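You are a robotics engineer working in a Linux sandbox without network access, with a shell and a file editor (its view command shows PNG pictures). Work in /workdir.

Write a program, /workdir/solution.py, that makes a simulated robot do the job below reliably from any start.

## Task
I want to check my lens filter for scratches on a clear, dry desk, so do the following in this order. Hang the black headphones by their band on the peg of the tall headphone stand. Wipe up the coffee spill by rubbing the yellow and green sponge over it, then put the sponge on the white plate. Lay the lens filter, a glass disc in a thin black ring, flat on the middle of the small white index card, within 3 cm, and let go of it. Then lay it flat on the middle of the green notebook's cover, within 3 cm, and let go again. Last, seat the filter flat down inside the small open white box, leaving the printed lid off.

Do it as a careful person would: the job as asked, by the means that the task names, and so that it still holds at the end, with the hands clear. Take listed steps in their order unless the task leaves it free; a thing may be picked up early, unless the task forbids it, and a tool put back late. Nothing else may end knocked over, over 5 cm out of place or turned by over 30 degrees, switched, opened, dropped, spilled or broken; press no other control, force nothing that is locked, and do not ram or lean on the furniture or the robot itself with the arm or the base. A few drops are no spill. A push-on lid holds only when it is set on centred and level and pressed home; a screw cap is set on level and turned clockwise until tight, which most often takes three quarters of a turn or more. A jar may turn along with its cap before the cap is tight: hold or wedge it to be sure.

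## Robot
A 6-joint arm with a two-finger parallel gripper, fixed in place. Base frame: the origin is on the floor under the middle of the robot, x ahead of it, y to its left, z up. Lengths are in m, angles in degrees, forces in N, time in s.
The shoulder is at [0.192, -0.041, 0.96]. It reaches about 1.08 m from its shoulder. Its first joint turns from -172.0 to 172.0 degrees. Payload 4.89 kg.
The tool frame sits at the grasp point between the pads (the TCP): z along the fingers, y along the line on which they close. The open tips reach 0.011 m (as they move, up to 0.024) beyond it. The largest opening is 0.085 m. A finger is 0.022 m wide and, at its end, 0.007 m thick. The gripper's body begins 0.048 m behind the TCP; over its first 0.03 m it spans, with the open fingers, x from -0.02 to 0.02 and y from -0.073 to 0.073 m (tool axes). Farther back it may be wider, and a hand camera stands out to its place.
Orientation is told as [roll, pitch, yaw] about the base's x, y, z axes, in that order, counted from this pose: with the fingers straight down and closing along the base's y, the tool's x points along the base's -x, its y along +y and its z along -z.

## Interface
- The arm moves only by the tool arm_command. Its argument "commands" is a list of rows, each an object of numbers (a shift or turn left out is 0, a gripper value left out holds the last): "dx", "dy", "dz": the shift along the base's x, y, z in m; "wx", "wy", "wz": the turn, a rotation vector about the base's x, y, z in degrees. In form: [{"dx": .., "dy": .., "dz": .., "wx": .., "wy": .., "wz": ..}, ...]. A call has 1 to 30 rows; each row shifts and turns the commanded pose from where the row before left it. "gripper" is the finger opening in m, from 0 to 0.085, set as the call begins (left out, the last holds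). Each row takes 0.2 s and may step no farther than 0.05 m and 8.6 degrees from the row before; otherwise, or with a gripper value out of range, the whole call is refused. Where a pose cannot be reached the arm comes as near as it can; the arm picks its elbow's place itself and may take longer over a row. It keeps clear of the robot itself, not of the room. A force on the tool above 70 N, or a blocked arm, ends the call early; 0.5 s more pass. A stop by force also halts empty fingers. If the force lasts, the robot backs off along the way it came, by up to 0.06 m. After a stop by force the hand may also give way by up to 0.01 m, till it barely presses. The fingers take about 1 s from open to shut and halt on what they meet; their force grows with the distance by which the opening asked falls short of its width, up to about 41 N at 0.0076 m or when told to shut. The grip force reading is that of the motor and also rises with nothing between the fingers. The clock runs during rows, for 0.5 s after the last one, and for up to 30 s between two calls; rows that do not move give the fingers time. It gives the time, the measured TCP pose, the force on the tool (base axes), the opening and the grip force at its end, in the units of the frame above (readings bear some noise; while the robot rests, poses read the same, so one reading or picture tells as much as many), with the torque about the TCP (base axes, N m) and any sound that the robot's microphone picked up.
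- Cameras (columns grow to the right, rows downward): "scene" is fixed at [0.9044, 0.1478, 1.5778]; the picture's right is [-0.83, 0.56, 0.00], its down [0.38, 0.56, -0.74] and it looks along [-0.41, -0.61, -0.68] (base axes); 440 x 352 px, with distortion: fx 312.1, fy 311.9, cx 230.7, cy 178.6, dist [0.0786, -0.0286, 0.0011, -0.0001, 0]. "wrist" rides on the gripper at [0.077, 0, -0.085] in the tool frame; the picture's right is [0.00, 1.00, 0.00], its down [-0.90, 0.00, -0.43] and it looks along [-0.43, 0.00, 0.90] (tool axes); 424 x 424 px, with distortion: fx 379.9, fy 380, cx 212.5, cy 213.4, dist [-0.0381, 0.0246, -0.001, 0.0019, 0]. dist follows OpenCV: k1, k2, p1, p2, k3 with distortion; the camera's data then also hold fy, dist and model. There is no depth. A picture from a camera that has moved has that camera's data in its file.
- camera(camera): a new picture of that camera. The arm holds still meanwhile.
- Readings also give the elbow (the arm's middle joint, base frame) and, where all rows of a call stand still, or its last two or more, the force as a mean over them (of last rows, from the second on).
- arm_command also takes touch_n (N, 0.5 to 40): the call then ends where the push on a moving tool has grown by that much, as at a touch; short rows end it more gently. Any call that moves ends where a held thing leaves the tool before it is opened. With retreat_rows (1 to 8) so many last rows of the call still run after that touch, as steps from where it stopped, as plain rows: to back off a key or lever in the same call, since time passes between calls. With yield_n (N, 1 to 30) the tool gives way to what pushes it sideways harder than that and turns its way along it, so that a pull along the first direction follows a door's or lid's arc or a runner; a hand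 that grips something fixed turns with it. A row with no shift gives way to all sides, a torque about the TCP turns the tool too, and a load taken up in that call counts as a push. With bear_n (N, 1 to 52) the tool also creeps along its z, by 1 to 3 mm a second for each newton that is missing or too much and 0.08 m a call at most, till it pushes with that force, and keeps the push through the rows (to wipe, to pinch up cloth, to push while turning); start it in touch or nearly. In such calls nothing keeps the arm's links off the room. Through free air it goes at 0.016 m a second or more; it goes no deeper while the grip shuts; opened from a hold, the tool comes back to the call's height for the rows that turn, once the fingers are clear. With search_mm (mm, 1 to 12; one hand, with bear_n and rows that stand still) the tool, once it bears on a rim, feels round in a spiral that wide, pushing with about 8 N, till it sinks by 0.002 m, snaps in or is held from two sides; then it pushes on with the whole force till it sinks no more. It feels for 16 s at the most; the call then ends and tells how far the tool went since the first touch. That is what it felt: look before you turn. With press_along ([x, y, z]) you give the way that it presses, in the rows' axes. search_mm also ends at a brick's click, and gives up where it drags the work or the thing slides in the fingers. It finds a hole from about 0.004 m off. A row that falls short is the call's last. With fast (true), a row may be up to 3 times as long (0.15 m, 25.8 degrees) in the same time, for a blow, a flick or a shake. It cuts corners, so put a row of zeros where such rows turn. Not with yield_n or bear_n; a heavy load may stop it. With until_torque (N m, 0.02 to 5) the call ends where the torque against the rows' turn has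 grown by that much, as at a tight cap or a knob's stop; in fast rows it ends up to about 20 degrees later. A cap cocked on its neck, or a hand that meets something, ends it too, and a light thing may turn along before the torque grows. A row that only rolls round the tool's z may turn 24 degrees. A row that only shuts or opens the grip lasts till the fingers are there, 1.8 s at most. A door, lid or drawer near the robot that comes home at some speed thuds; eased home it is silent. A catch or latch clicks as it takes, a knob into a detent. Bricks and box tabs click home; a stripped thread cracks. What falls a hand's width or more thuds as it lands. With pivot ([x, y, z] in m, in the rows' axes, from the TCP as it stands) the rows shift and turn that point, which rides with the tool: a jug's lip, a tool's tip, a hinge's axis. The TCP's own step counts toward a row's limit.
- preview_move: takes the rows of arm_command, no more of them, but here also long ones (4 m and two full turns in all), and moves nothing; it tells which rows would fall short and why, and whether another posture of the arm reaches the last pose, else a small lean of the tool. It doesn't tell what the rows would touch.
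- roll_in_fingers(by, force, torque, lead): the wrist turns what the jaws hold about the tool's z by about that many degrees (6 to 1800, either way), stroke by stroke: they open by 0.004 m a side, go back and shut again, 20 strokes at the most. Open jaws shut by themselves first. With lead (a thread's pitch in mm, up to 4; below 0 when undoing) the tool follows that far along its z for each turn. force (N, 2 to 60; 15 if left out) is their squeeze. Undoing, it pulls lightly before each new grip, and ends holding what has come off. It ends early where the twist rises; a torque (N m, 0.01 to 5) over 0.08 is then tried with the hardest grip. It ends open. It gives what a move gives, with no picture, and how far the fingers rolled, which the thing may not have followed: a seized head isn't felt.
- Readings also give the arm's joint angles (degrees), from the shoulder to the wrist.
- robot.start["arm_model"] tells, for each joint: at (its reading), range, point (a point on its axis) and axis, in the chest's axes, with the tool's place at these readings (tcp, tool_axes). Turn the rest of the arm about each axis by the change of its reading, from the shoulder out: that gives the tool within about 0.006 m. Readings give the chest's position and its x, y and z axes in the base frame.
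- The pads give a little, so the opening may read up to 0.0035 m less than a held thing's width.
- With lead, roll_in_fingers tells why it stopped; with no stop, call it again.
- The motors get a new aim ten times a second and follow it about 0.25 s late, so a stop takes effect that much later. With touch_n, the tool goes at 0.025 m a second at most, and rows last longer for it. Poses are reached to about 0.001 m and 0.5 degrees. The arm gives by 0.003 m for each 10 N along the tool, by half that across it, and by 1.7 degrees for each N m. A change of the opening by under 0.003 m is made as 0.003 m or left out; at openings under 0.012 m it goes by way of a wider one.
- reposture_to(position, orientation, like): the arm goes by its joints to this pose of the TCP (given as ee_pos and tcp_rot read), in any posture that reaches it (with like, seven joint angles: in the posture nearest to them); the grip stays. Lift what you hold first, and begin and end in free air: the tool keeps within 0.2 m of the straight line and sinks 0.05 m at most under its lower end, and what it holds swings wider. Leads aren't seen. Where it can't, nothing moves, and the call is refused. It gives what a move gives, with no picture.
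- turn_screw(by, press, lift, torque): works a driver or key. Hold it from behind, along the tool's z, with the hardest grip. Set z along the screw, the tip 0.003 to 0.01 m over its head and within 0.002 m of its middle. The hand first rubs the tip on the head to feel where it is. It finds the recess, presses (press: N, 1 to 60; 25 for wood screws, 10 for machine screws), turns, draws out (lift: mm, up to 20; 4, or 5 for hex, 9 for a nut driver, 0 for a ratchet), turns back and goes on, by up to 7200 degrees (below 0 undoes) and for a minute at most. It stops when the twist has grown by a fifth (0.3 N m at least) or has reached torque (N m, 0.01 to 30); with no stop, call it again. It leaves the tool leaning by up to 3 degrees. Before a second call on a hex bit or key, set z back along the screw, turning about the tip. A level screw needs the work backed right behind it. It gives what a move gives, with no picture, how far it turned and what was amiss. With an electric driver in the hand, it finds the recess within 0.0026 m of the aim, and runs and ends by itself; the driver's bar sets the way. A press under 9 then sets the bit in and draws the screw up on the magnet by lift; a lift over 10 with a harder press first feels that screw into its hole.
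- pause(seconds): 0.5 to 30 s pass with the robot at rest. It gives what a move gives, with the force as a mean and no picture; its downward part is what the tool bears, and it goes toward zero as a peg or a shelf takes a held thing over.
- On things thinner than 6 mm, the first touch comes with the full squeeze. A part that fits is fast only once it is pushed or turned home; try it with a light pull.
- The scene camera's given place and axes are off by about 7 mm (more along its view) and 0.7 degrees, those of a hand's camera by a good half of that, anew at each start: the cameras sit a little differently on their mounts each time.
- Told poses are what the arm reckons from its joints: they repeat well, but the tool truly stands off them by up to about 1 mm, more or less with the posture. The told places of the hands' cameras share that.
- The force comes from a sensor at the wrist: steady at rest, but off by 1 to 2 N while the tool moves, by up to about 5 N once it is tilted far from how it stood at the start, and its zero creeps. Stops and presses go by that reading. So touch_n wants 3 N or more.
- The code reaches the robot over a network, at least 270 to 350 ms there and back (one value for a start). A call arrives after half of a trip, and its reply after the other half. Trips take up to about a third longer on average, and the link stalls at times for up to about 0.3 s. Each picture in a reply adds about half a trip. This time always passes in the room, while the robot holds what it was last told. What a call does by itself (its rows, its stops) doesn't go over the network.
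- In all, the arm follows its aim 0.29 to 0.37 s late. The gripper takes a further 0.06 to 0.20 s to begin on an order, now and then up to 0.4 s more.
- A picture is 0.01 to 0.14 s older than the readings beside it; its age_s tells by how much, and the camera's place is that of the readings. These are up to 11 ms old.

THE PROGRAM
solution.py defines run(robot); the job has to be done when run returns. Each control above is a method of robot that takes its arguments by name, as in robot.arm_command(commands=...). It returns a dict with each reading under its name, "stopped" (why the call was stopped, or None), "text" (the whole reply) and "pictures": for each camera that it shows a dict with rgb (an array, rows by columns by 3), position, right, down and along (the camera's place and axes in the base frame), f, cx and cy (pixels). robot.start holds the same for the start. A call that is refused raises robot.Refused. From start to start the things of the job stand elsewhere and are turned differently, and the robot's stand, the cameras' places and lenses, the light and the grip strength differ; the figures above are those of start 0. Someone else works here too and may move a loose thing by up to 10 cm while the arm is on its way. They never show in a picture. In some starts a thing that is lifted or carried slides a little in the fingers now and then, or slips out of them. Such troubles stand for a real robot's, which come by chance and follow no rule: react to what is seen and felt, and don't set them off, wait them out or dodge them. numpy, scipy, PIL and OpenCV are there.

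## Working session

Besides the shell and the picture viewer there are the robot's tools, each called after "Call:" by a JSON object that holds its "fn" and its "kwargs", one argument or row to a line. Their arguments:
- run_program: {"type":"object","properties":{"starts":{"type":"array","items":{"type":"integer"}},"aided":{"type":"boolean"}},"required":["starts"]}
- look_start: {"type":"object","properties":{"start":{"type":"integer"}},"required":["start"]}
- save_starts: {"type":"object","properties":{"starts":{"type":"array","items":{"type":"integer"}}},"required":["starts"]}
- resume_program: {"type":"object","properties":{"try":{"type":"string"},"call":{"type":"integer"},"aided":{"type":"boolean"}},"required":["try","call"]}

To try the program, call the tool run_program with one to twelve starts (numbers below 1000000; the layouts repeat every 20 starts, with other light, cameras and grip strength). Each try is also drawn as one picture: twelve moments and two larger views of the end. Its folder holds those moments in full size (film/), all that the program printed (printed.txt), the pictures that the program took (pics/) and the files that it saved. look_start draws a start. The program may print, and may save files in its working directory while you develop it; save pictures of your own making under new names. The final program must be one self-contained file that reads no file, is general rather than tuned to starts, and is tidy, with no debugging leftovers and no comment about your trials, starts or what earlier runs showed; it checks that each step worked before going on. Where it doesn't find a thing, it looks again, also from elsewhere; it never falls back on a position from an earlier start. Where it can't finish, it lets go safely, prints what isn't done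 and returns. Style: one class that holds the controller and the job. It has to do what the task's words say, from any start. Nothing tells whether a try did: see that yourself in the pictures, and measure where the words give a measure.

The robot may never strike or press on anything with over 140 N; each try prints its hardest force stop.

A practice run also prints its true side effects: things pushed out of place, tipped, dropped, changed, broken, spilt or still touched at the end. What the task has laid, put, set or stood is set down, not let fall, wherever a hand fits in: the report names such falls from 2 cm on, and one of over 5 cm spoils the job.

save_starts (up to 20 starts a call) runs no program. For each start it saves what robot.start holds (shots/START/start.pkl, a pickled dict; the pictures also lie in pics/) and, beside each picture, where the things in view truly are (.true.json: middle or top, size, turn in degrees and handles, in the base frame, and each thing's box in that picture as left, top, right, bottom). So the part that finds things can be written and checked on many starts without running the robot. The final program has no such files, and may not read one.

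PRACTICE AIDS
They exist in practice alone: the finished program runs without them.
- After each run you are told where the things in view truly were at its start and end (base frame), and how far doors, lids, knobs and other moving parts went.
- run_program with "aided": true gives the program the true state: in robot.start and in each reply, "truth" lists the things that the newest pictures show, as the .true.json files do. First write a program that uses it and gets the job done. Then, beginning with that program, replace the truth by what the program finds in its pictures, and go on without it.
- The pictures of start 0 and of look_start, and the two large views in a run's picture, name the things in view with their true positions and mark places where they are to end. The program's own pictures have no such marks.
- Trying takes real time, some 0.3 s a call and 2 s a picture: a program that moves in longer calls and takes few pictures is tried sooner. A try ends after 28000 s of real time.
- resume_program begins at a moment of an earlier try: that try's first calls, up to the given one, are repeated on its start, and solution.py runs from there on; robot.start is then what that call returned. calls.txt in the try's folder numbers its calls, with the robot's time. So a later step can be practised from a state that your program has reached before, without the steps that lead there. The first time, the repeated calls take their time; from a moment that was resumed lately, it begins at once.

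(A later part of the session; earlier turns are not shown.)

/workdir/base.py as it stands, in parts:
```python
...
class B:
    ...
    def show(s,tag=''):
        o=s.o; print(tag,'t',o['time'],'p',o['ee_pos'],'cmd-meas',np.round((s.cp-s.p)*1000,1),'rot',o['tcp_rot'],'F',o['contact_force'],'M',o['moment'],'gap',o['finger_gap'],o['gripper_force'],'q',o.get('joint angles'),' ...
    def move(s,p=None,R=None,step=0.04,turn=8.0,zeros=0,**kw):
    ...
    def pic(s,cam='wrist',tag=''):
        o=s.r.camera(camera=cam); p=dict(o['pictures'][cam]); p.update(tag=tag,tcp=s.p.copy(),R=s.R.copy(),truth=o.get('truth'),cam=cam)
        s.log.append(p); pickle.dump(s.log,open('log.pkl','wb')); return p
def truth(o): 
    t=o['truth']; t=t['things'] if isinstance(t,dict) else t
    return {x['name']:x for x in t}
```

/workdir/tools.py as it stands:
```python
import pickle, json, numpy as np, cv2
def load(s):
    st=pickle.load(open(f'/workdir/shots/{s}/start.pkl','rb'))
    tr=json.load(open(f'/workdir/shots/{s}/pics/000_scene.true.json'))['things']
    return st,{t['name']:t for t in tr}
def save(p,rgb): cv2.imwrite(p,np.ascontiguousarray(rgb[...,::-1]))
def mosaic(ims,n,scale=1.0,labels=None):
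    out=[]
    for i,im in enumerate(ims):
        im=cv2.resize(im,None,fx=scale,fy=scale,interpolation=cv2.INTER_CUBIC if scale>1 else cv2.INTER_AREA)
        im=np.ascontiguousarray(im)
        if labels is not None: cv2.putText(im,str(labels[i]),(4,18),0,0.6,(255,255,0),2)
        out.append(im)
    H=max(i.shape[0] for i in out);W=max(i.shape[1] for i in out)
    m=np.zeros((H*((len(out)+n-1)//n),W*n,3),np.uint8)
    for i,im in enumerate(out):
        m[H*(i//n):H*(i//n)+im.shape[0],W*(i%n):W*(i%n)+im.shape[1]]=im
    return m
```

View /workdir/runs/002_start0/film.png

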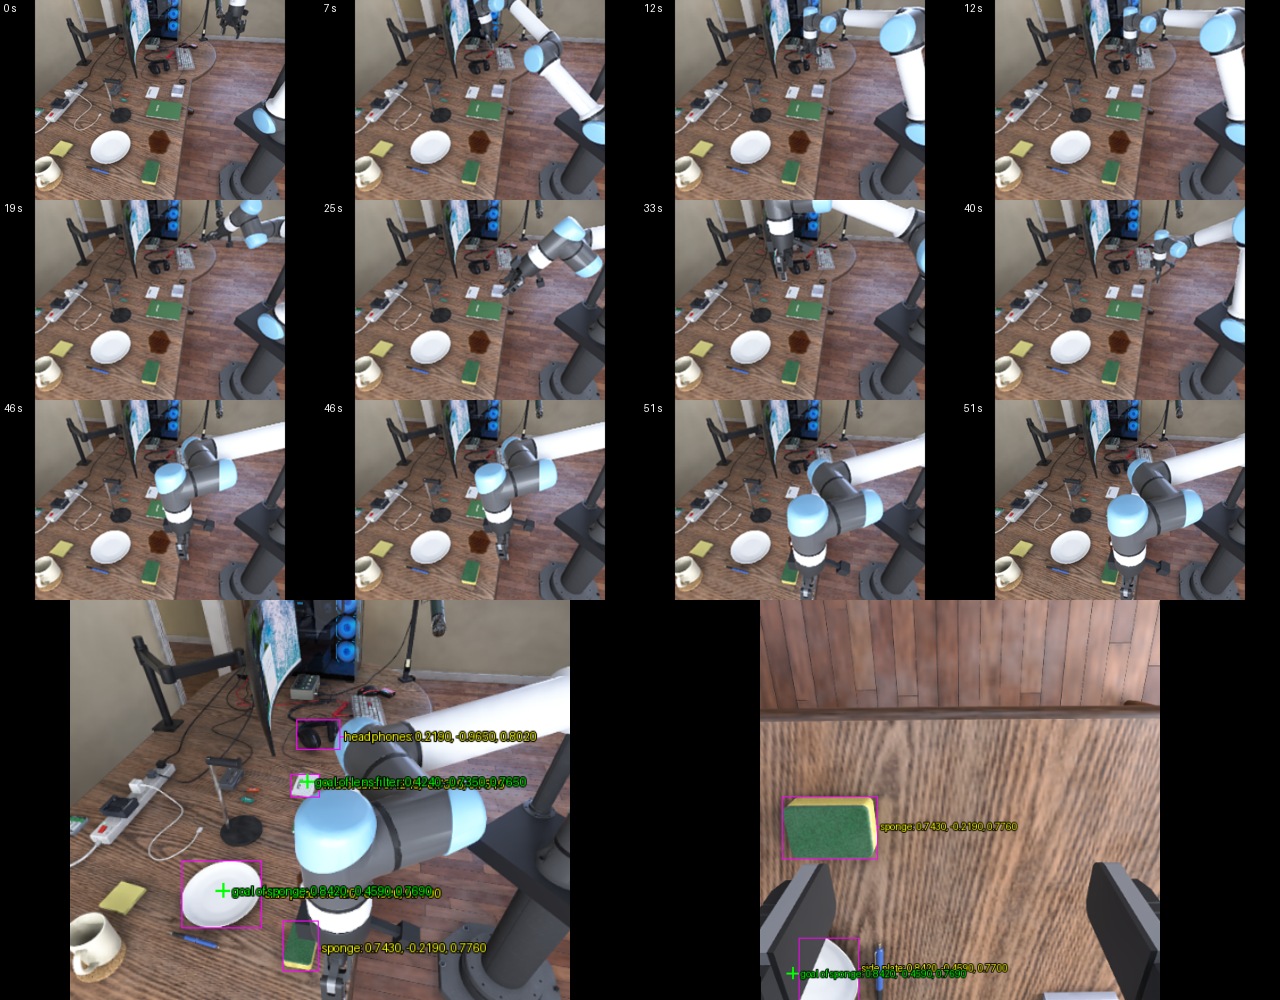

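```bash
cd /workdir; python3 -c "
from tools import *
L=pickle.load(open('runs/002_start0/log.pkl','rb'))
save('tmp/a.png',mosaic([p['rgb'] for p in L[:12]],4,1.0,[p['tag'] for p in L]))
"
```

```text
(no output)
```

View /workdir/tmp/a.png

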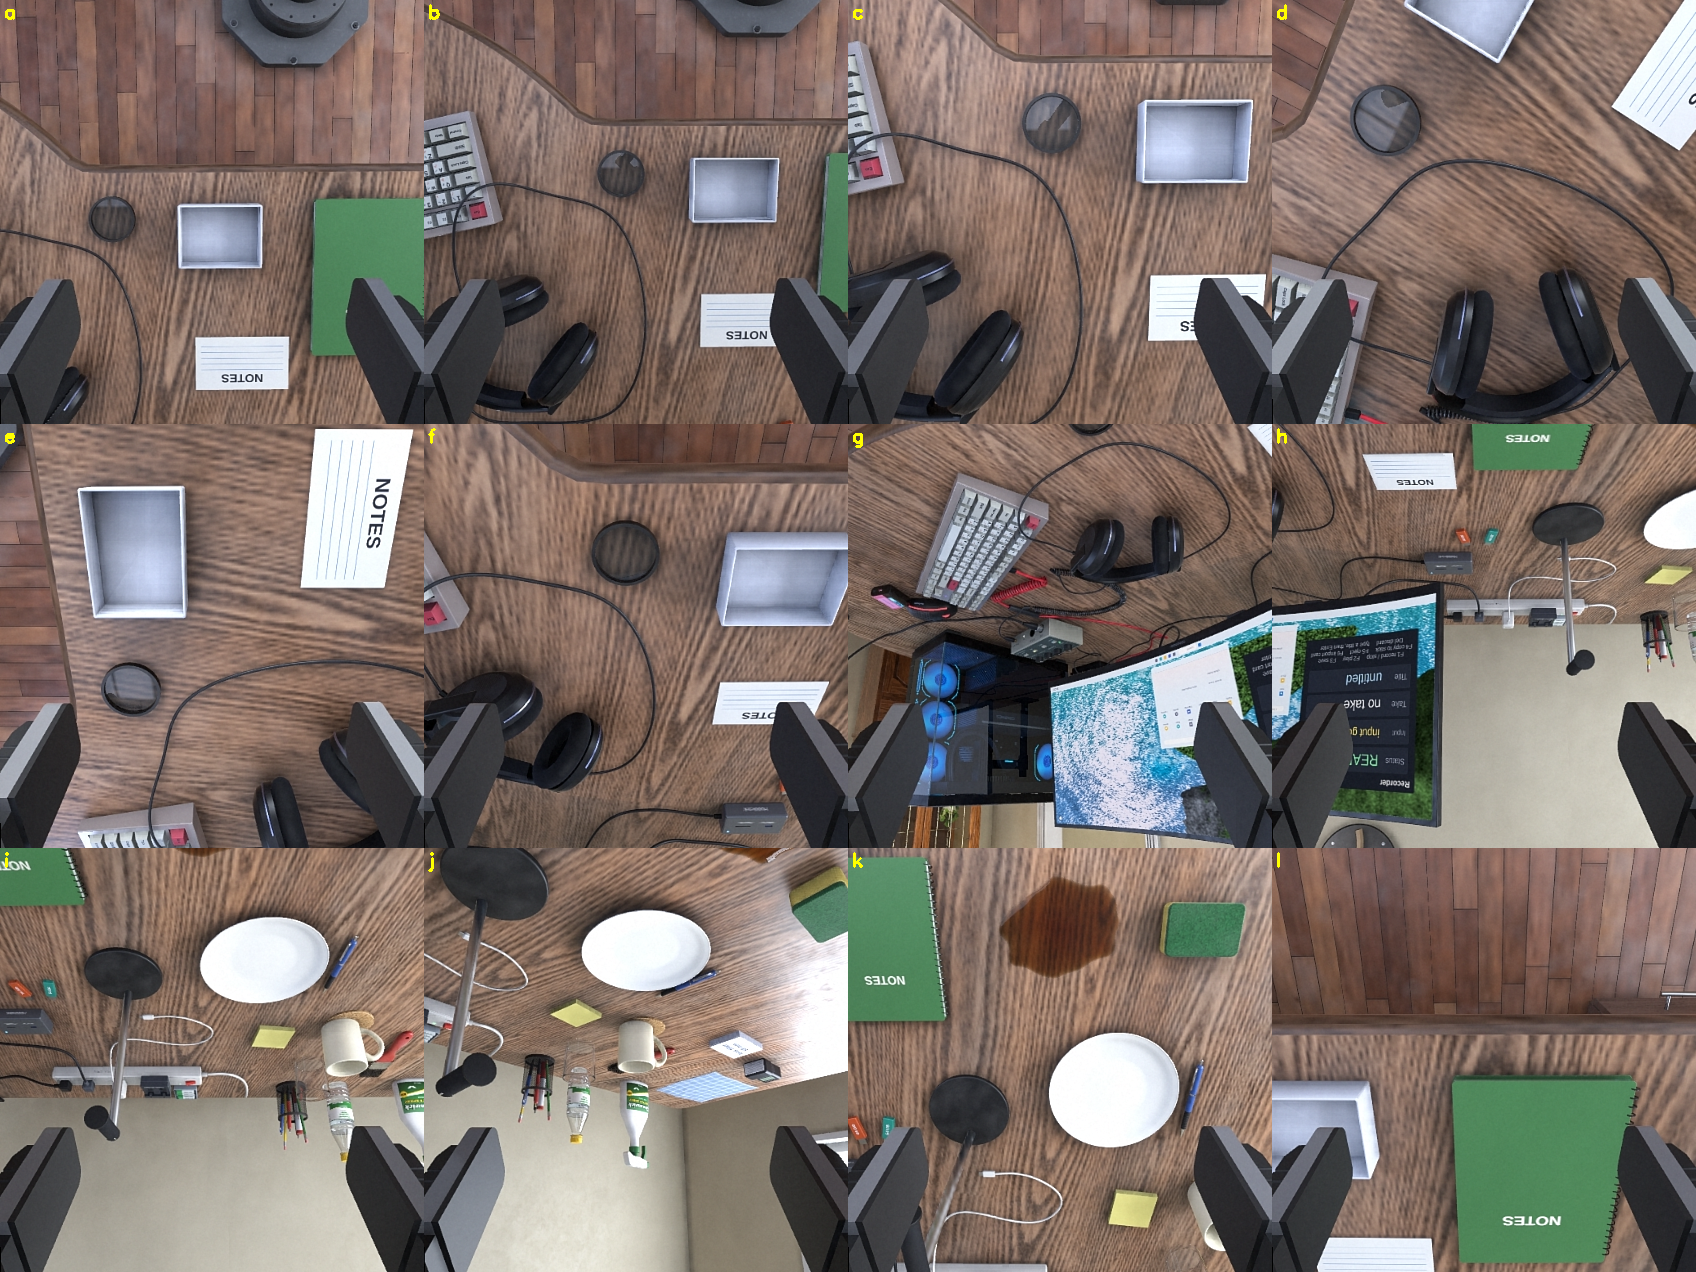

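```bash
cd /workdir; cat >> tools.py <<'E'
from scipy.spatial.transform import Rotation as Rot
def rz(a): return Rot.from_euler('z',a,degrees=True).as_matrix()
def Kd(p): return np.array([[p['f'],0,p['cx']],[0,p.get('fy',p['f']),p['cy']],[0,0,1.]]),np.array(p['dist'],float)
def camR(p): return np.array([p['right'],p['down'],p['along']],float)
def rays(p,uv):
    K,d=Kd(p); n=cv2.undistortPoints(np.array(uv,float).reshape(-1,1,2),K,d).reshape(-1,2)
    r=np.c_[n,np.ones(len(n))]@camR(p); return r/np.linalg.norm(r,axis=1)[:,None]
def proj(p,X):
    X=np.asarray(X,float); c=(X-np.array(p['position']))@camR(p).T; K,d=Kd(p)
    z=np.maximum(c[...,2],1e-3); x=np.clip(c[...,0]/z,-1.3,1.3); y=np.clip(c[...,1]/z,-1.3,1.3); r2=x*x+y*y
    k=1+d[0]*r2+d[1]*r2*r2+d[4]*r2**3
    return np.stack([K[0,0]*(x*k+2*d[2]*x*y+d[3]*(r2+2*x*x))+K[0,2],K[1,1]*(y*k+d[2]*(r2+2*y*y)+2*d[3]*x*y)+K[1,2]],-1)
def tri(obs):
    A=np.zeros((3,3));b=np.zeros(3)
    for o,r in obs:
        M=np.eye(3)-np.outer(r,r);A+=M;b+=M@o
    X=np.linalg.solve(A,b); return X,[float(np.round(np.linalg.norm(np.cross(X-o,r)),4)) for o,r in obs]
def deskframe(s):
    S=load(s%20)[1]['headphone stand']; return np.r_[S.get('top',S.get('centre'))[:2],0],rz(S['yaw'])
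def todesk(p,s):
    o,D=deskframe(s); q=dict(p); q['position']=D.T@(np.array(p['position'])-o)
    for k in('right','down','along'): q[k]=D.T@np.array(p[k])
    return q
def ortho(p,x0,x1,y0,y1,z,res):
    xs=np.arange(x0,x1,res);ys=np.arange(y1,y0,-res);X,Y=np.meshgrid(xs,ys)
    uv=proj(p,np.stack([X,Y,np.full_like(X,z)],-1)).astype(np.float32)
    return cv2.remap(p['rgb'],uv[...,0],uv[...,1],cv2.INTER_CUBIC)
E
python3 -c "
from tools import *
np.set_printoptions(precision=3,suppress=True)
def T(l):
    obs=[]
    for s,u,v in l:
        p=todesk(load(s)[0]['pictures']['scene'],s); g=s%6; uv=((u-616*(g%3))/1.4,(v-493*(g//3))/1.4)
        obs.append((p['position'],rays(p,[uv])[0]))
    return tri(obs)
print('mic tip',T([(7,975,447),(8,1402,398),(16,1062,532),(17,1655,517),(9,500,503)]))
print('mon BL',T([(3,374,734),(4,997,718),(12,390,243),(13,1003,247),(0,251,191),(1,784,251),(10,780,712),(15,219,702)]))
print('mon TL',T([(3,389,588),(4,1018,568),(12,416,81),(13,1033,96),(14,1616,86),(7,1004,85)]))
L=pickle.load(open('runs/002_start0/log.pkl','rb'))
g=todesk(L[6],0); p=todesk(load(0)[0]['pictures']['scene'],0);p2=todesk(load(11)[0]['pictures']['scene'],11)
print('mon BR',tri([(g['position'],rays(g,[(1050-848,687-424)])[0]),(p['position'],rays(p,[(285/1.4,82/1.4)])[0]),(p2['position'],rays(p2,[((1636-1232)/1.4,(547-493)/1.4)])[0])]))
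ims=[ortho(todesk(load(s)[0]['pictures']['scene'],s),-0.7,1.1,-0.6,0.3,0.76,0.002) for s in (12,16,15,8)]
save('tmp/a.png',mosaic(ims,2))
"
```

```text
mic tip (array([ 0.717, -0.54 ,  1.157]), [0.0136, 0.0069, 0.0185, 0.0228, 0.0177])
mon BL (array([ 0.217, -0.044,  0.905]), [0.0018, 0.0161, 0.0089, 0.0097, 0.0089, 0.0068, 0.0106, 0.009])
mon TL (array([ 0.213, -0.029,  1.261]), [0.0023, 0.0072, 0.0034, 0.0058, 0.0051, 0.0039])
mon BR (array([1.032, 0.075, 0.893]), [0.0087, 0.0323, 0.0247])
```

View /workdir/tmp/a.png

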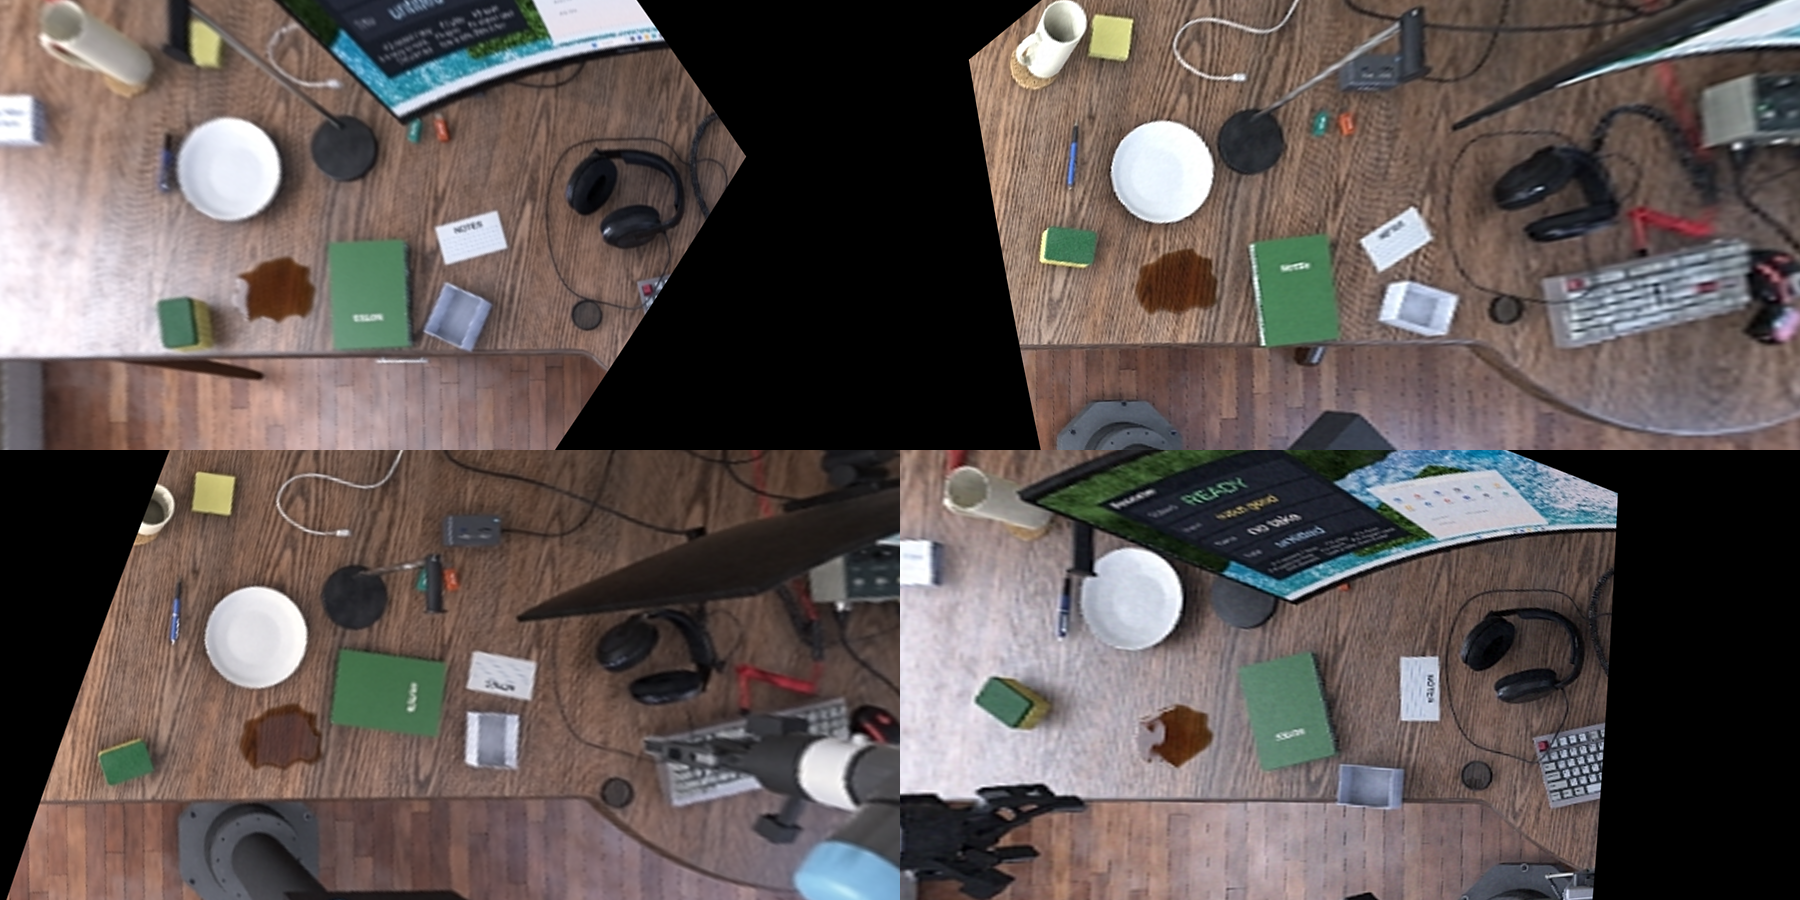

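```bash
cd /workdir; cat >> base.py <<'E'
Z=np.array([0,0,1.])
BASE=np.array([0.06,0,0.96])
def ik(p,R):
    t=R[:,2]; w=p-0.242*t-BASE; r=np.hypot(w[0],w[1])
    if r<0.2: return None
    q1=np.arctan2(w[1],w[0])-np.arcsin(0.134/r)
    u=np.array([np.cos(q1),np.sin(q1),0]); v=np.array([-u[1],u[0],0])
    a=np.cross(t,v); a/=np.linalg.norm(a)
    w1=w-0.1*a; x,z=w1@u,w1[2]; d=np.hypot(x,z)
    c=(d*d-0.425**2-0.392**2)/(2*0.425*0.392)
    if c>1: return None
    q4=np.arccos(c); q2=np.arctan2(x,z)-np.arctan2(0.392*np.sin(q4),0.425+0.392*np.cos(q4))
    aa=np.arctan2(a@u,a[2]); aa=(aa+np.pi/2)%(2*np.pi)-np.pi/2
    q5=q2+q4+np.pi/2-aa; q6=np.arccos(t@v); X=R[:,0]
    q7=np.arctan2(np.cross(-X,a)@-t,-X@a)
    el=BASE+0.425*(np.sin(q2)*u+np.cos(q2)*Z)
    return np.degrees([q1,q2,0,q4,q5,q6,q7]),dict(el=el,w1=BASE+x*u+z*Z,w2=BASE+w1,w3=BASE+w,v=v)
CAM=np.array([0.077,0,-0.085]); CR=np.array([[0,1,0],[-0.9027,0,-0.4303],[-0.4303,0,0.9027]])
def campose(c,target,down):
    al=np.array(target,float)-c; al/=np.linalg.norm(al); dn=np.array(down,float); dn=dn-al*(dn@al); dn/=np.linalg.norm(dn)
    R=np.array([np.cross(dn,al),dn,al]).T@CR
    return c-R@CAM,R
def goto(b,p,R,**kw):
    r=ik(p,R)
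    if r is None or r[0][3]<8 or abs(r[0][6])>172: print('unreach',p,None if r is None else r[0].round()); return False
    b.cp,b.cR=b.p.copy(),b.R.copy()
    b.move(p,R,**kw); return True
E
cat > e2.py <<'E'
def run(robot):
    b=B(robot); T=truth(robot.start)
    S=T['headphone stand']; o=np.r_[S.get('top',S.get('centre'))[:2],0]; D=rz(S['yaw'])
    W=lambda x,y,z:o+D@np.array([x,y,z])
    V=lambda a:D@np.array([np.cos(np.radians(a)),np.sin(np.radians(a)),0])
    H=W(0.575,-0.11,0.80)
    def shot(tag,c,target,down):
        p,R=campose(c,target,down)
        if goto(b,p,R):
            b.show(tag); print('   ik',ik(b.p,b.R)[0].round(1)); b.pic('wrist',tag)
    b.move(W(0.3,-0.3,1.1))
    shot('a',W(0.50,-0.25,1.15),H+V(80)*0.03,V(80))
    shot('b',W(0.575,-0.14,1.12),H+V(90)*0.04,V(90))
    shot('c',W(0.62,-0.10,1.10),H+V(0)*0.04,V(0))
    shot('d',W(0.48,-0.12,1.08),H+V(0)*0.04,V(0))
    shot('e',W(0.40,-0.18,1.0),H+V(30)*0.04,V(30))
    shot('f',W(0.52,-0.30,1.0),H+V(80)*0.04,V(80))
    shot('g',W(0.62,-0.28,1.02),H+V(120)*0.04,V(120))
    shot('h',W(0.70,-0.16,1.06),H+V(160)*0.04,V(160))
    shot('i',W(0.50,-0.06,1.08),H+V(-40)*0.04,V(-40))
    shot('j',W(0.4,-0.3,1.15),H,V(60))
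    P=W(0,0,1.02)
    shot('k',W(0.15,-0.3,1.15),P,V(110))
    shot('l',W(0.0,-0.25,1.1),P,V(90))
    shot('m',W(0.0,-0.08,1.27),P+V(90)*0.03,V(90))
    shot('n',W(-0.2,-0.1,1.17),P,V(30))
    shot('o',W(-0.2,-0.2,1.1),P,V(45))
    b.move(b.p+[0,0,0.05])
E
cat base.py e2.py > solution.py; python3 - <<'E'
from base import *
import sys
from tools import *
o,D=deskframe(10)
W=lambda x,y,z:o+D@np.array([x,y,z])
V=lambda a:D@np.array([np.cos(np.radians(a)),np.sin(np.radians(a)),0])
H=W(0.575,-0.11,0.80);P=W(0,0,1.02)
np.set_printoptions(precision=2,suppress=True,linewidth=200)
def shot(tag,c,t,d):
    p,R=campose(c,t,d); r=ik(p,R)
    print(tag,D.T@(p-o),None if r is None else (r[0].round(),[D.T@(r[1][k]-o) for k in('w1','w2','w3')]))
for l in open('e2.py'):
    if l.strip().startswith('shot('): exec(l.strip())
E
```

```text
a [ 0.53 -0.17  1.07] (array([-93.,  23.,   0.,  75., 104.,  95., -38.]), [array([ 0.51, -0.34,  1.3 ]), array([ 0.42, -0.24,  1.3 ]), array([ 0.49, -0.17,  1.31])])
b [ 0.57 -0.08  1.02] (array([-89.,  52.,   0.,  30.,  73.,  99., -43.]), [array([ 0.6 , -0.19,  1.27]), array([ 0.51, -0.1 ,  1.27]), array([ 0.57, -0.03,  1.26])])
c [ 0.65 -0.1   0.99] None
d [ 0.56 -0.12  1.  ] (array([-93.,  36.,   0.,  65., 102.,  89.,  42.]), [array([ 0.57, -0.29,  1.23]), array([ 0.48, -0.19,  1.23]), array([ 0.56, -0.13,  1.24])])
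e [ 0.49 -0.13  0.95] (array([-85.,  26.,   0.,  95., 140., 104.,  16.]), [array([ 0.44, -0.31,  1.14]), array([ 0.34, -0.23,  1.14]), array([ 0.4 , -0.15,  1.17])])
f [ 0.54 -0.2   0.95] (array([-102.,   21.,    0.,  103.,  145.,   76.,  -46.]), [array([ 0.5 , -0.45,  1.14]), array([ 0.42, -0.34,  1.14]), array([ 0.5 , -0.29,  1.17])])
g [ 0.58 -0.19  0.96] (array([-104.,   26.,    0.,   90.,  128.,   73.,  -89.]), [array([ 0.56, -0.44,  1.17]), array([ 0.49, -0.32,  1.17]), array([ 0.58, -0.28,  1.19])])
h [ 0.62 -0.13  0.99] (array([ -99.,   43.,    0.,   52.,   91.,   83., -124.]), [array([ 0.65, -0.31,  1.23]), array([ 0.57, -0.2 ,  1.23]), array([ 0.65, -0.14,  1.23])])
i [ 0.56 -0.11  0.99] (array([-93.,  37.,   0.,  63., 102.,  89.,  82.]), [array([ 0.57, -0.28,  1.23]), array([ 0.48, -0.18,  1.23]), array([ 0.56, -0.11,  1.24])])
j [ 0.45 -0.23  1.08] (array([-92.,   8.,   0.,  94., 115.,  96., -18.]), [array([ 0.42, -0.41,  1.29]), array([ 0.33, -0.31,  1.29]), array([ 0.4 , -0.24,  1.32])])
k [ 0.11 -0.19  1.14] (array([-81., -14.,   0., 117., 119.,  47., -43.]), [array([ 0.26, -0.49,  1.28]), array([ 0.15, -0.41,  1.28]), array([ 0.21, -0.33,  1.31])])
l [ 0.   -0.14  1.1 ] (array([-50.,  -2.,   0., 122., 166.,  86.,  -4.]), [array([ 0.13, -0.39,  1.19]), array([-0.01, -0.38,  1.19]), array([ 0.  , -0.31,  1.26])])
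m [-0.   -0.01  1.18] (array([-48.,  33.,   0.,  40.,  72.,  90.,  -3.]), [array([ 0.13, -0.1 ,  1.43]), array([-0.01, -0.1 ,  1.43]), array([0.  , 0.  , 1.42])])
n [-0.1  -0.05  1.14] (array([-29.,  27.,   0.,  63.,  93., 121.,  74.]), [array([-0.06, -0.15,  1.34]), array([-0.19, -0.19,  1.34]), array([-0.22, -0.09,  1.34])])
o [-0.12 -0.12  1.1 ] (array([-22.,  15.,   0.,  97., 135., 134.,  59.]), [array([-0.09, -0.28,  1.22]), array([-0.21, -0.33,  1.22]), array([-0.25, -0.25,  1.26])])
```

Call:
{"fn": "run_program", "kwargs": {
  "starts": [10],
  "aided": true
}}

```text
start 10: the program ran to its end; ended at 48 s after 30 calls; force stops 0; side effects: sponge was laid on the spill, not wiped over it; picture: runs/003_start10/film.png
truly, at the start (base frame, m): headphones middle [0.149, -0.753, 0.802], turned -135.0 degrees; headphone stand top [0.634, -0.435, 1.036], turned -135.0 degrees; sponge middle [0.688, 0.062, 0.776]; side plate middle [0.717, -0.212, 0.77], turned 142.0 degrees; lens filter middle [0.069, -0.486, 0.763], turned -66.0 degrees; index card middle [0.292, -0.534, 0.761], turned -167.0 degrees; notebook middle [0.408, -0.282, 0.766], turned -164.0 degrees; lens box top [0.192, -0.383, 0.764], turned 101.0 degrees
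truly, at the end (base frame, m): headphones middle [0.149, -0.753, 0.802], turned -135.0 degrees; headphone stand top [0.634, -0.435, 1.036], turned -135.0 degrees; sponge middle [0.688, 0.062, 0.776]; side plate middle [0.717, -0.212, 0.77], turned 142.0 degrees; lens filter middle [0.069, -0.486, 0.763], turned -66.0 degrees; index card middle [0.292, -0.534, 0.761], turned -167.0 degrees; notebook middle [0.408, -0.282, 0.766], turned -164.0 degrees; lens box top [0.192, -0.383, 0.764], turned 101.0 degrees; headphone stand middle [0.636, -0.438, 0.901], turned -135.0 degrees
truly, parts that move: curved monitor turns from -8 (shut) to 14 (open) degrees: -0 at the start, -0 to -0 on the way, -0 at the end; caps lock key slides from 0 (shut) to 4 (open) mm: -0 at the start, -0 to -0 on the way, -0 at the end; monitor swivel turns from -15 (shut) to 15 (open) degrees: 0 at the start, 0 to 0 on the way, 0 at the end; shift key slides from 0 (shut) to 4 (open) mm: -0 at the start, -0 to -0 on the way, -0 at the end; space key slides from 0 (shut) to 4 (open) mm: -0 at the start, -0 to -0 on the way, -0 at the end; monitor power button slides from 0 (shut) to 2 (open) mm: -0 at the start, -0 to -0 on the way, -0 at the end; escape key slides from 0 (shut) to 4 (open) mm: -0 at the start, -0 to -0 on the way, -0 at the end; function one key slides from 0 (shut) to 4 (open) mm: -0 at the start, -0 to -0 on the way, -0 at the end
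 [-7.1, -23.8, -52.0] F [-0.1, 2.1, -0.7] M [-0.24, -0.01, -0.01] gap 0.0852 0.0 q [-101.8, 20.9, 0.0, 103.1, 145.2, 76.9, -45.9] stop None []
   ik [-101.8   20.9    0.   103.1  145.2   76.9  -45.9]
g t 20.1 p [0.0909, -0.712, 0.9633] cmd-meas [-0.7 -0.5  0.1] rot [-11.9, -17.3, -11.4] F [0.2, 1.6, -0.1] M [-0.16, 0.02, -0.04] gap 0.0852 0.0 q [-104.4, 25.9, 0.0, 90.2, 127.7, 72.5, -89.4] stop None []
   ik [-104.4   25.9    0.    90.2  127.7   72.5  -89.4]
h t 22.8 p [0.1068, -0.7802, 0.987] cmd-meas [-0.1 -0.3  0.1] rot [-1.1, -8.4, 25.2] F [0.4, 0.0, 0.1] M [-0.02, 0.06, 0.02] gap 0.0852 0.0 q [-98.8, 42.9, 0.0, 52.6, 91.8, 82.4, -124.2] stop None []
   ik [ -98.8   43.     0.    52.6   91.7   82.4 -124.2]
i t 25.9 p [0.1262, -0.7724, 0.989] cmd-meas [36.4 16.6  5.2] rot [-3.4, -4.5, 79.1] F [0.6, 0.0, 0.1] M [-0.04, 0.08, 0.04] gap 0.0852 0.0 q [-96.2, 42.7, 0.0, 52.4, 90.9, 86.2, -175.3] stop None []
   ik [ -96.2   42.7    0.    52.5   90.9   86.2 -175.4]
j t 31.4 p [0.1521, -0.5964, 1.0814] cmd-meas [-0.5  0.4 -1. ] rot [-9.4, -9.9, -73.5] F [-0.2, 1.1, -0.1] M [-0.11, -0.04, 0.04] gap 0.0852 0.0 q [-91.7, 8.4, 0.0, 94.2, 114.8, 95.8, -17.9] stop None []
   ik [-91.6   8.4   0.   94.2 114.9  95.9 -18. ]
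k t 34.8 p [0.4209, -0.3739, 1.1397] cmd-meas [-0.3 -0.5 -0.1] rot [21.7, -40.2, -39.5] F [-0.3, 0.1, 0.3] M [0.01, -0.01, 0.03] gap 0.0852 0.1 q [-80.9, -13.8, 0.0, 116.9, 119.4, 47.7, -43.0] stop None []
   ik [-80.9 -13.8   0.  116.9 119.3  47.6 -43.1]
l t 37.1 p [0.5385, -0.3395, 1.0974] cmd-meas [-0.2  0.2  0.5] rot [0.1, -46.8, -44.9] F [-0.9, 2.2, -0.6] M [-0.17, -0.14, -0.07] gap 0.0852 0.1 q [-50.3, -2.4, 0.0, 122.1, 166.3, 85.9, -3.7] stop None []
   ik [-50.3  -2.4   0.  122.1 166.4  86.   -3.7]
m t 40.3 p [0.6303, -0.4318, 1.1825] cmd-meas [-0.3  0.8  0.2] rot [0.0, 1.8, -45.0] F [0.3, 0.1, -0.1] M [-0.02, 0.03, 0.02] gap 0.0852 0.0 q [-47.9, 33.6, 0.0, 39.6, 71.4, 90.1, -2.9] stop None []
   ik [-47.9  33.6   0.   39.6  71.4  90.1  -2.9]
n t 43.6 p [0.6732, -0.3275, 1.1363] cmd-meas [ 0.2 -0.3 -0.3] rot [-5.9, -30.6, -102.0] F [-1.1, 2.2, 0.8] M [-0.12, -0.15, 0.14] gap 0.0852 0.0 q [-28.9, 26.8, 0.0, 63.4, 93.5, 121.0, 73.8] stop None []
   ik [-28.9  26.8   0.   63.5  93.5 121.   73.8]
o t 46.0 p [0.6342, -0.2661, 1.1017] cmd-meas [-0.2 -0.7  0.1] rot [0.2, -48.7, -90.2] F [-1.0, 3.4, 0.1] M [-0.2, -0.09, 0.13] gap 0.0852 0.0 q [-21.7, 14.9, 0.0, 97.3, 135.1, 134.2, 59.0] stop None []
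   ik [-21.7  14.9   0.   97.3 135.1 134.2  59. ]
```

```bash
cd /workdir; cut -c1-110 runs/003_start10/printed.txt | grep -v ik; python3 -c "
from tools import *
L=pickle.load(open('runs/003_start10/log.pkl','rb'))
g=lambda im:(255*(im/255.)**0.6).astype(np.uint8)
save('tmp/a.png',mosaic([g(p['rgb']) for p in L],5,0.9,[p['tag'] for p in L]))
"
```

```text
a t 6.0 p [0.1398, -0.6835, 1.0682] cmd-meas [-0.1  0.1 -0.2] rot [-8.1, -1.5, -55.0] F [0.0, 1.5, -0.2] M [-0
b t 8.2 p [0.168, -0.7823, 1.0192] cmd-meas [-0.2  0.4  0.5] rot [-0.3, 13.2, -44.7] F [-0.4, 0.3, 1.0] M [-0.
unreach [ 0.10029286 -0.82208456  0.98966543] None
d t 12.1 p [0.1576, -0.7457, 0.9959] cmd-meas [-0.4 -0.7 -0.5] rot [2.5, -0.1, -135.3] F [0.3, 0.3, 0.8] M [-0
e t 14.6 p [0.19, -0.689, 0.9521] cmd-meas [ 0.7 -0.3 -0.1] rot [-8.4, -22.9, -101.7] F [-0.4, 0.9, 0.9] M [-0
f t 17.5 p [0.1103, -0.6797, 0.9545] cmd-meas [ 0.2  0.3 -0.3] rot [-7.1, -23.8, -52.0] F [-0.1, 2.1, -0.7] M 
g t 20.1 p [0.0909, -0.712, 0.9633] cmd-meas [-0.7 -0.5  0.1] rot [-11.9, -17.3, -11.4] F [0.2, 1.6, -0.1] M [
h t 22.8 p [0.1068, -0.7802, 0.987] cmd-meas [-0.1 -0.3  0.1] rot [-1.1, -8.4, 25.2] F [0.4, 0.0, 0.1] M [-0.0
i t 25.9 p [0.1262, -0.7724, 0.989] cmd-meas [36.4 16.6  5.2] rot [-3.4, -4.5, 79.1] F [0.6, 0.0, 0.1] M [-0.0
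j t 31.4 p [0.1521, -0.5964, 1.0814] cmd-meas [-0.5  0.4 -1. ] rot [-9.4, -9.9, -73.5] F [-0.2, 1.1, -0.1] M [
k t 34.8 p [0.4209, -0.3739, 1.1397] cmd-meas [-0.3 -0.5 -0.1] rot [21.7, -40.2, -39.5] F [-0.3, 0.1, 0.3] M [
l t 37.1 p [0.5385, -0.3395, 1.0974] cmd-meas [-0.2  0.2  0.5] rot [0.1, -46.8, -44.9] F [-0.9, 2.2, -0.6] M [
m t 40.3 p [0.6303, -0.4318, 1.1825] cmd-meas [-0.3  0.8  0.2] rot [0.0, 1.8, -45.0] F [0.3, 0.1, -0.1] M [-0.
n t 43.6 p [0.6732, -0.3275, 1.1363] cmd-meas [ 0.2 -0.3 -0.3] rot [-5.9, -30.6, -102.0] F [-1.1, 2.2, 0.8] M 
o t 46.0 p [0.6342, -0.2661, 1.1017] cmd-meas [-0.2 -0.7  0.1] rot [0.2, -48.7, -90.2] F [-1.0, 3.4, 0.1] M [-
```

View /workdir/tmp/a.png

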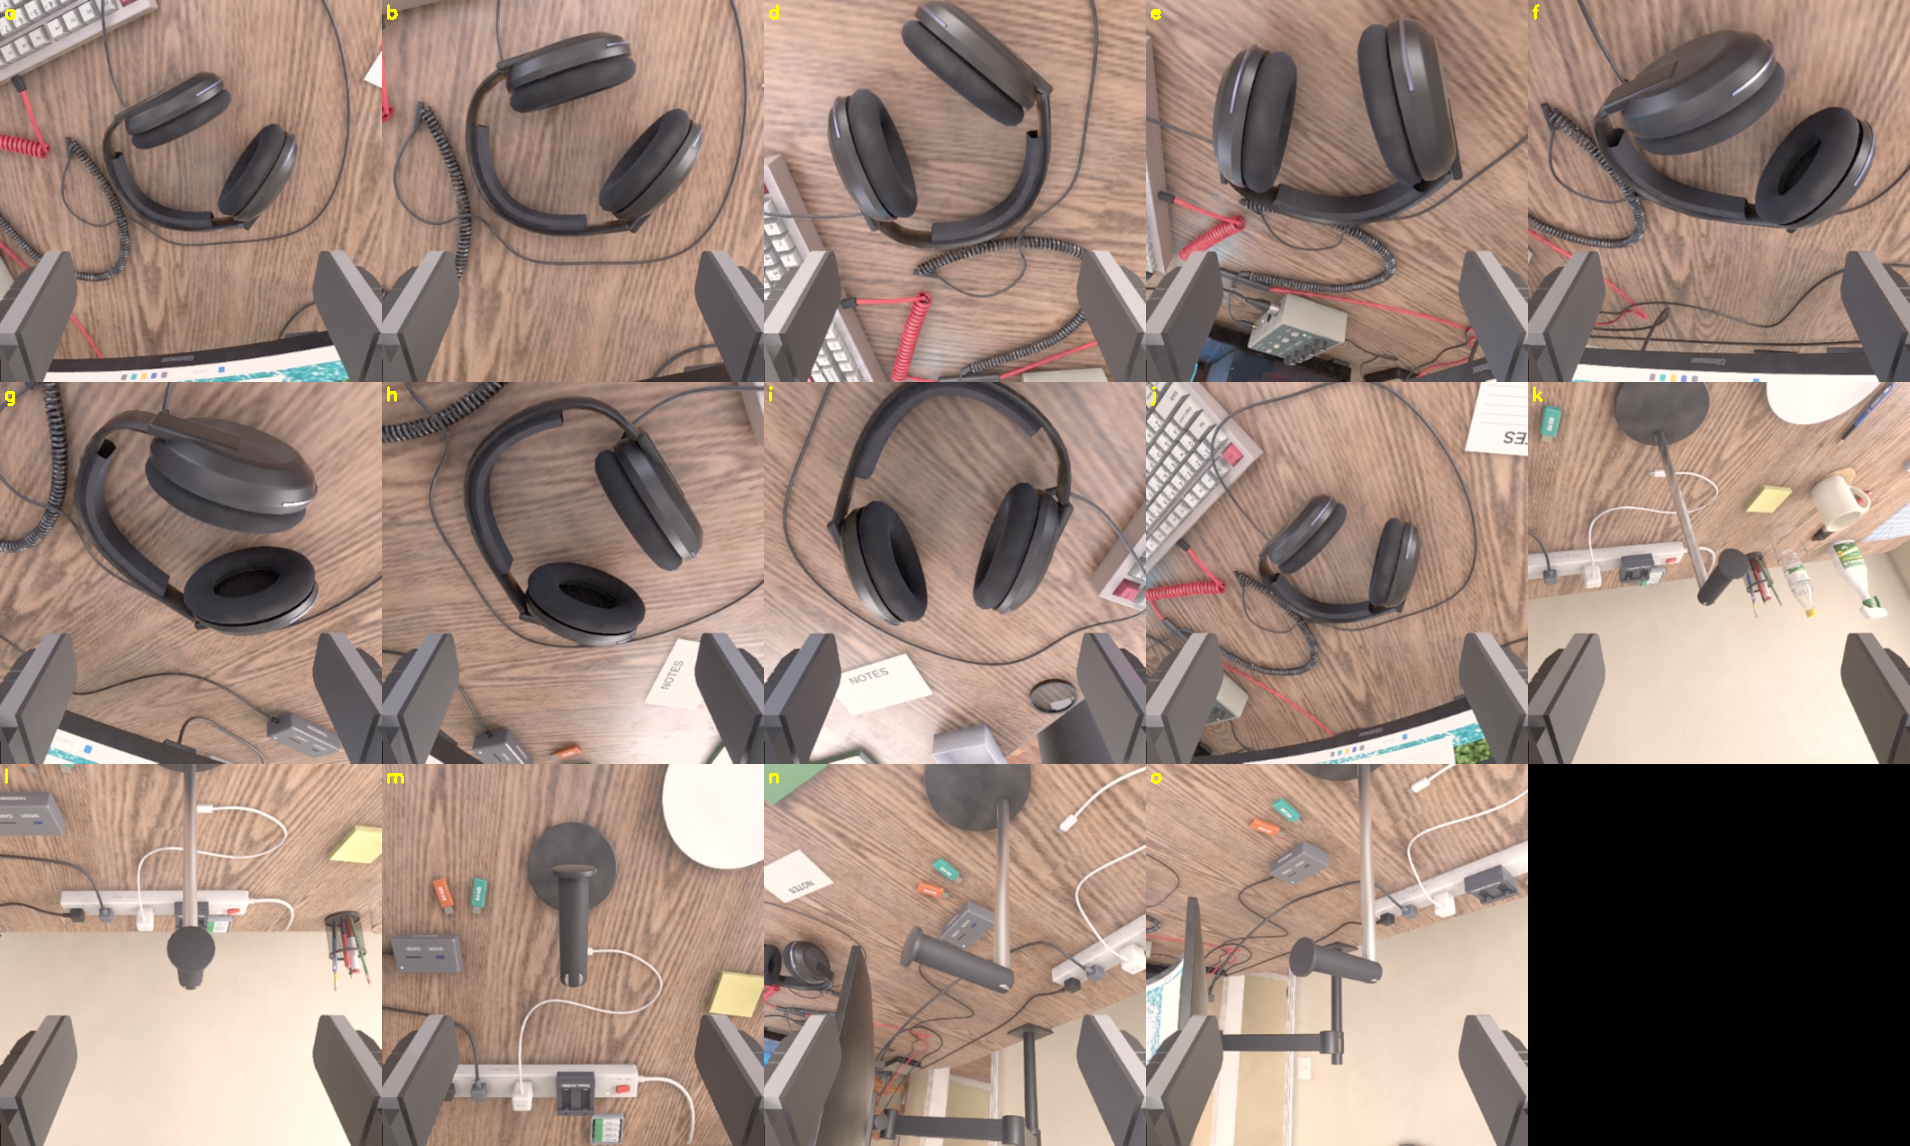

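```bash
cd /workdir; cat > hull.py <<'E'
from tools import *
L=[todesk(p,10) for p in pickle.load(open('runs/003_start10/log.pkl','rb'))]
def dark(im):
    f=cv2.GaussianBlur(im.astype(np.float32),(0,0),0.8)
    return (f[...,0]<62)|((f[...,0]-f[...,2]<12)&(f[...,0]<150))
a=np.radians(35); eu=np.array([np.cos(a),np.sin(a),0]); el=np.array([-eu[1],eu[0],0]); c=np.array([0.575,-0.11,0.76])
U,V,H=np.meshgrid(np.arange(-0.13,0.13,0.0015),np.arange(-0.12,0.12,0.0015),np.arange(-0.005,0.1,0.0015),indexing='ij')
X=c+U[...,None]*eu+V[...,None]*el+H[...,None]*np.array([0,0,1])
cnt=np.zeros(U.shape,np.int8)
ms=[]
for p in L[:9]:
    m=cv2.morphologyEx(dark(p['rgb']).astype(np.uint8),cv2.MORPH_CLOSE,np.ones((5,5),np.uint8)); ms.append(np.dstack([m*255]*3))
    uv=np.round(proj(p,X)).astype(int); ins=(uv>=0).all(-1)&(uv<424).all(-1); uv=np.clip(uv,0,423)
    cnt+=(ins&(m[uv[...,1],uv[...,0]]==0))
occ=cnt==0
top=(occ*H).max(2)/0.1*255; side=occ.any(1)*255; front=occ.any(0)*255; bot=np.where(occ,0.1-H,0).max(2)/0.1*255
f=lambda m:cv2.applyColorMap(m.astype(np.uint8),cv2.COLORMAP_JET)
save('tmp/a.png',mosaic([f(top),f(bot),f(side),f(front)],4,2.5))
for vv in [0,0.03,0.05]:
    j=np.argmin(abs(V[0,:,0]-vv)); s=occ[:,j,:]&(U[:,j,:]>0.02); print(vv,U[:,j,:][s].min(),U[:,j,:][s].max(),H[:,j,:][s].min(),H[:,j,:][s].max())
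E
python3 hull.py
```

```text
0 0.08450000000000019 0.12950000000000023 -0.005 0.043000000000000003
0.03 0.06350000000000017 0.1055000000000002 -0.005 0.049
0.05 0.038000000000000145 0.08300000000000018 -0.005 0.055
```

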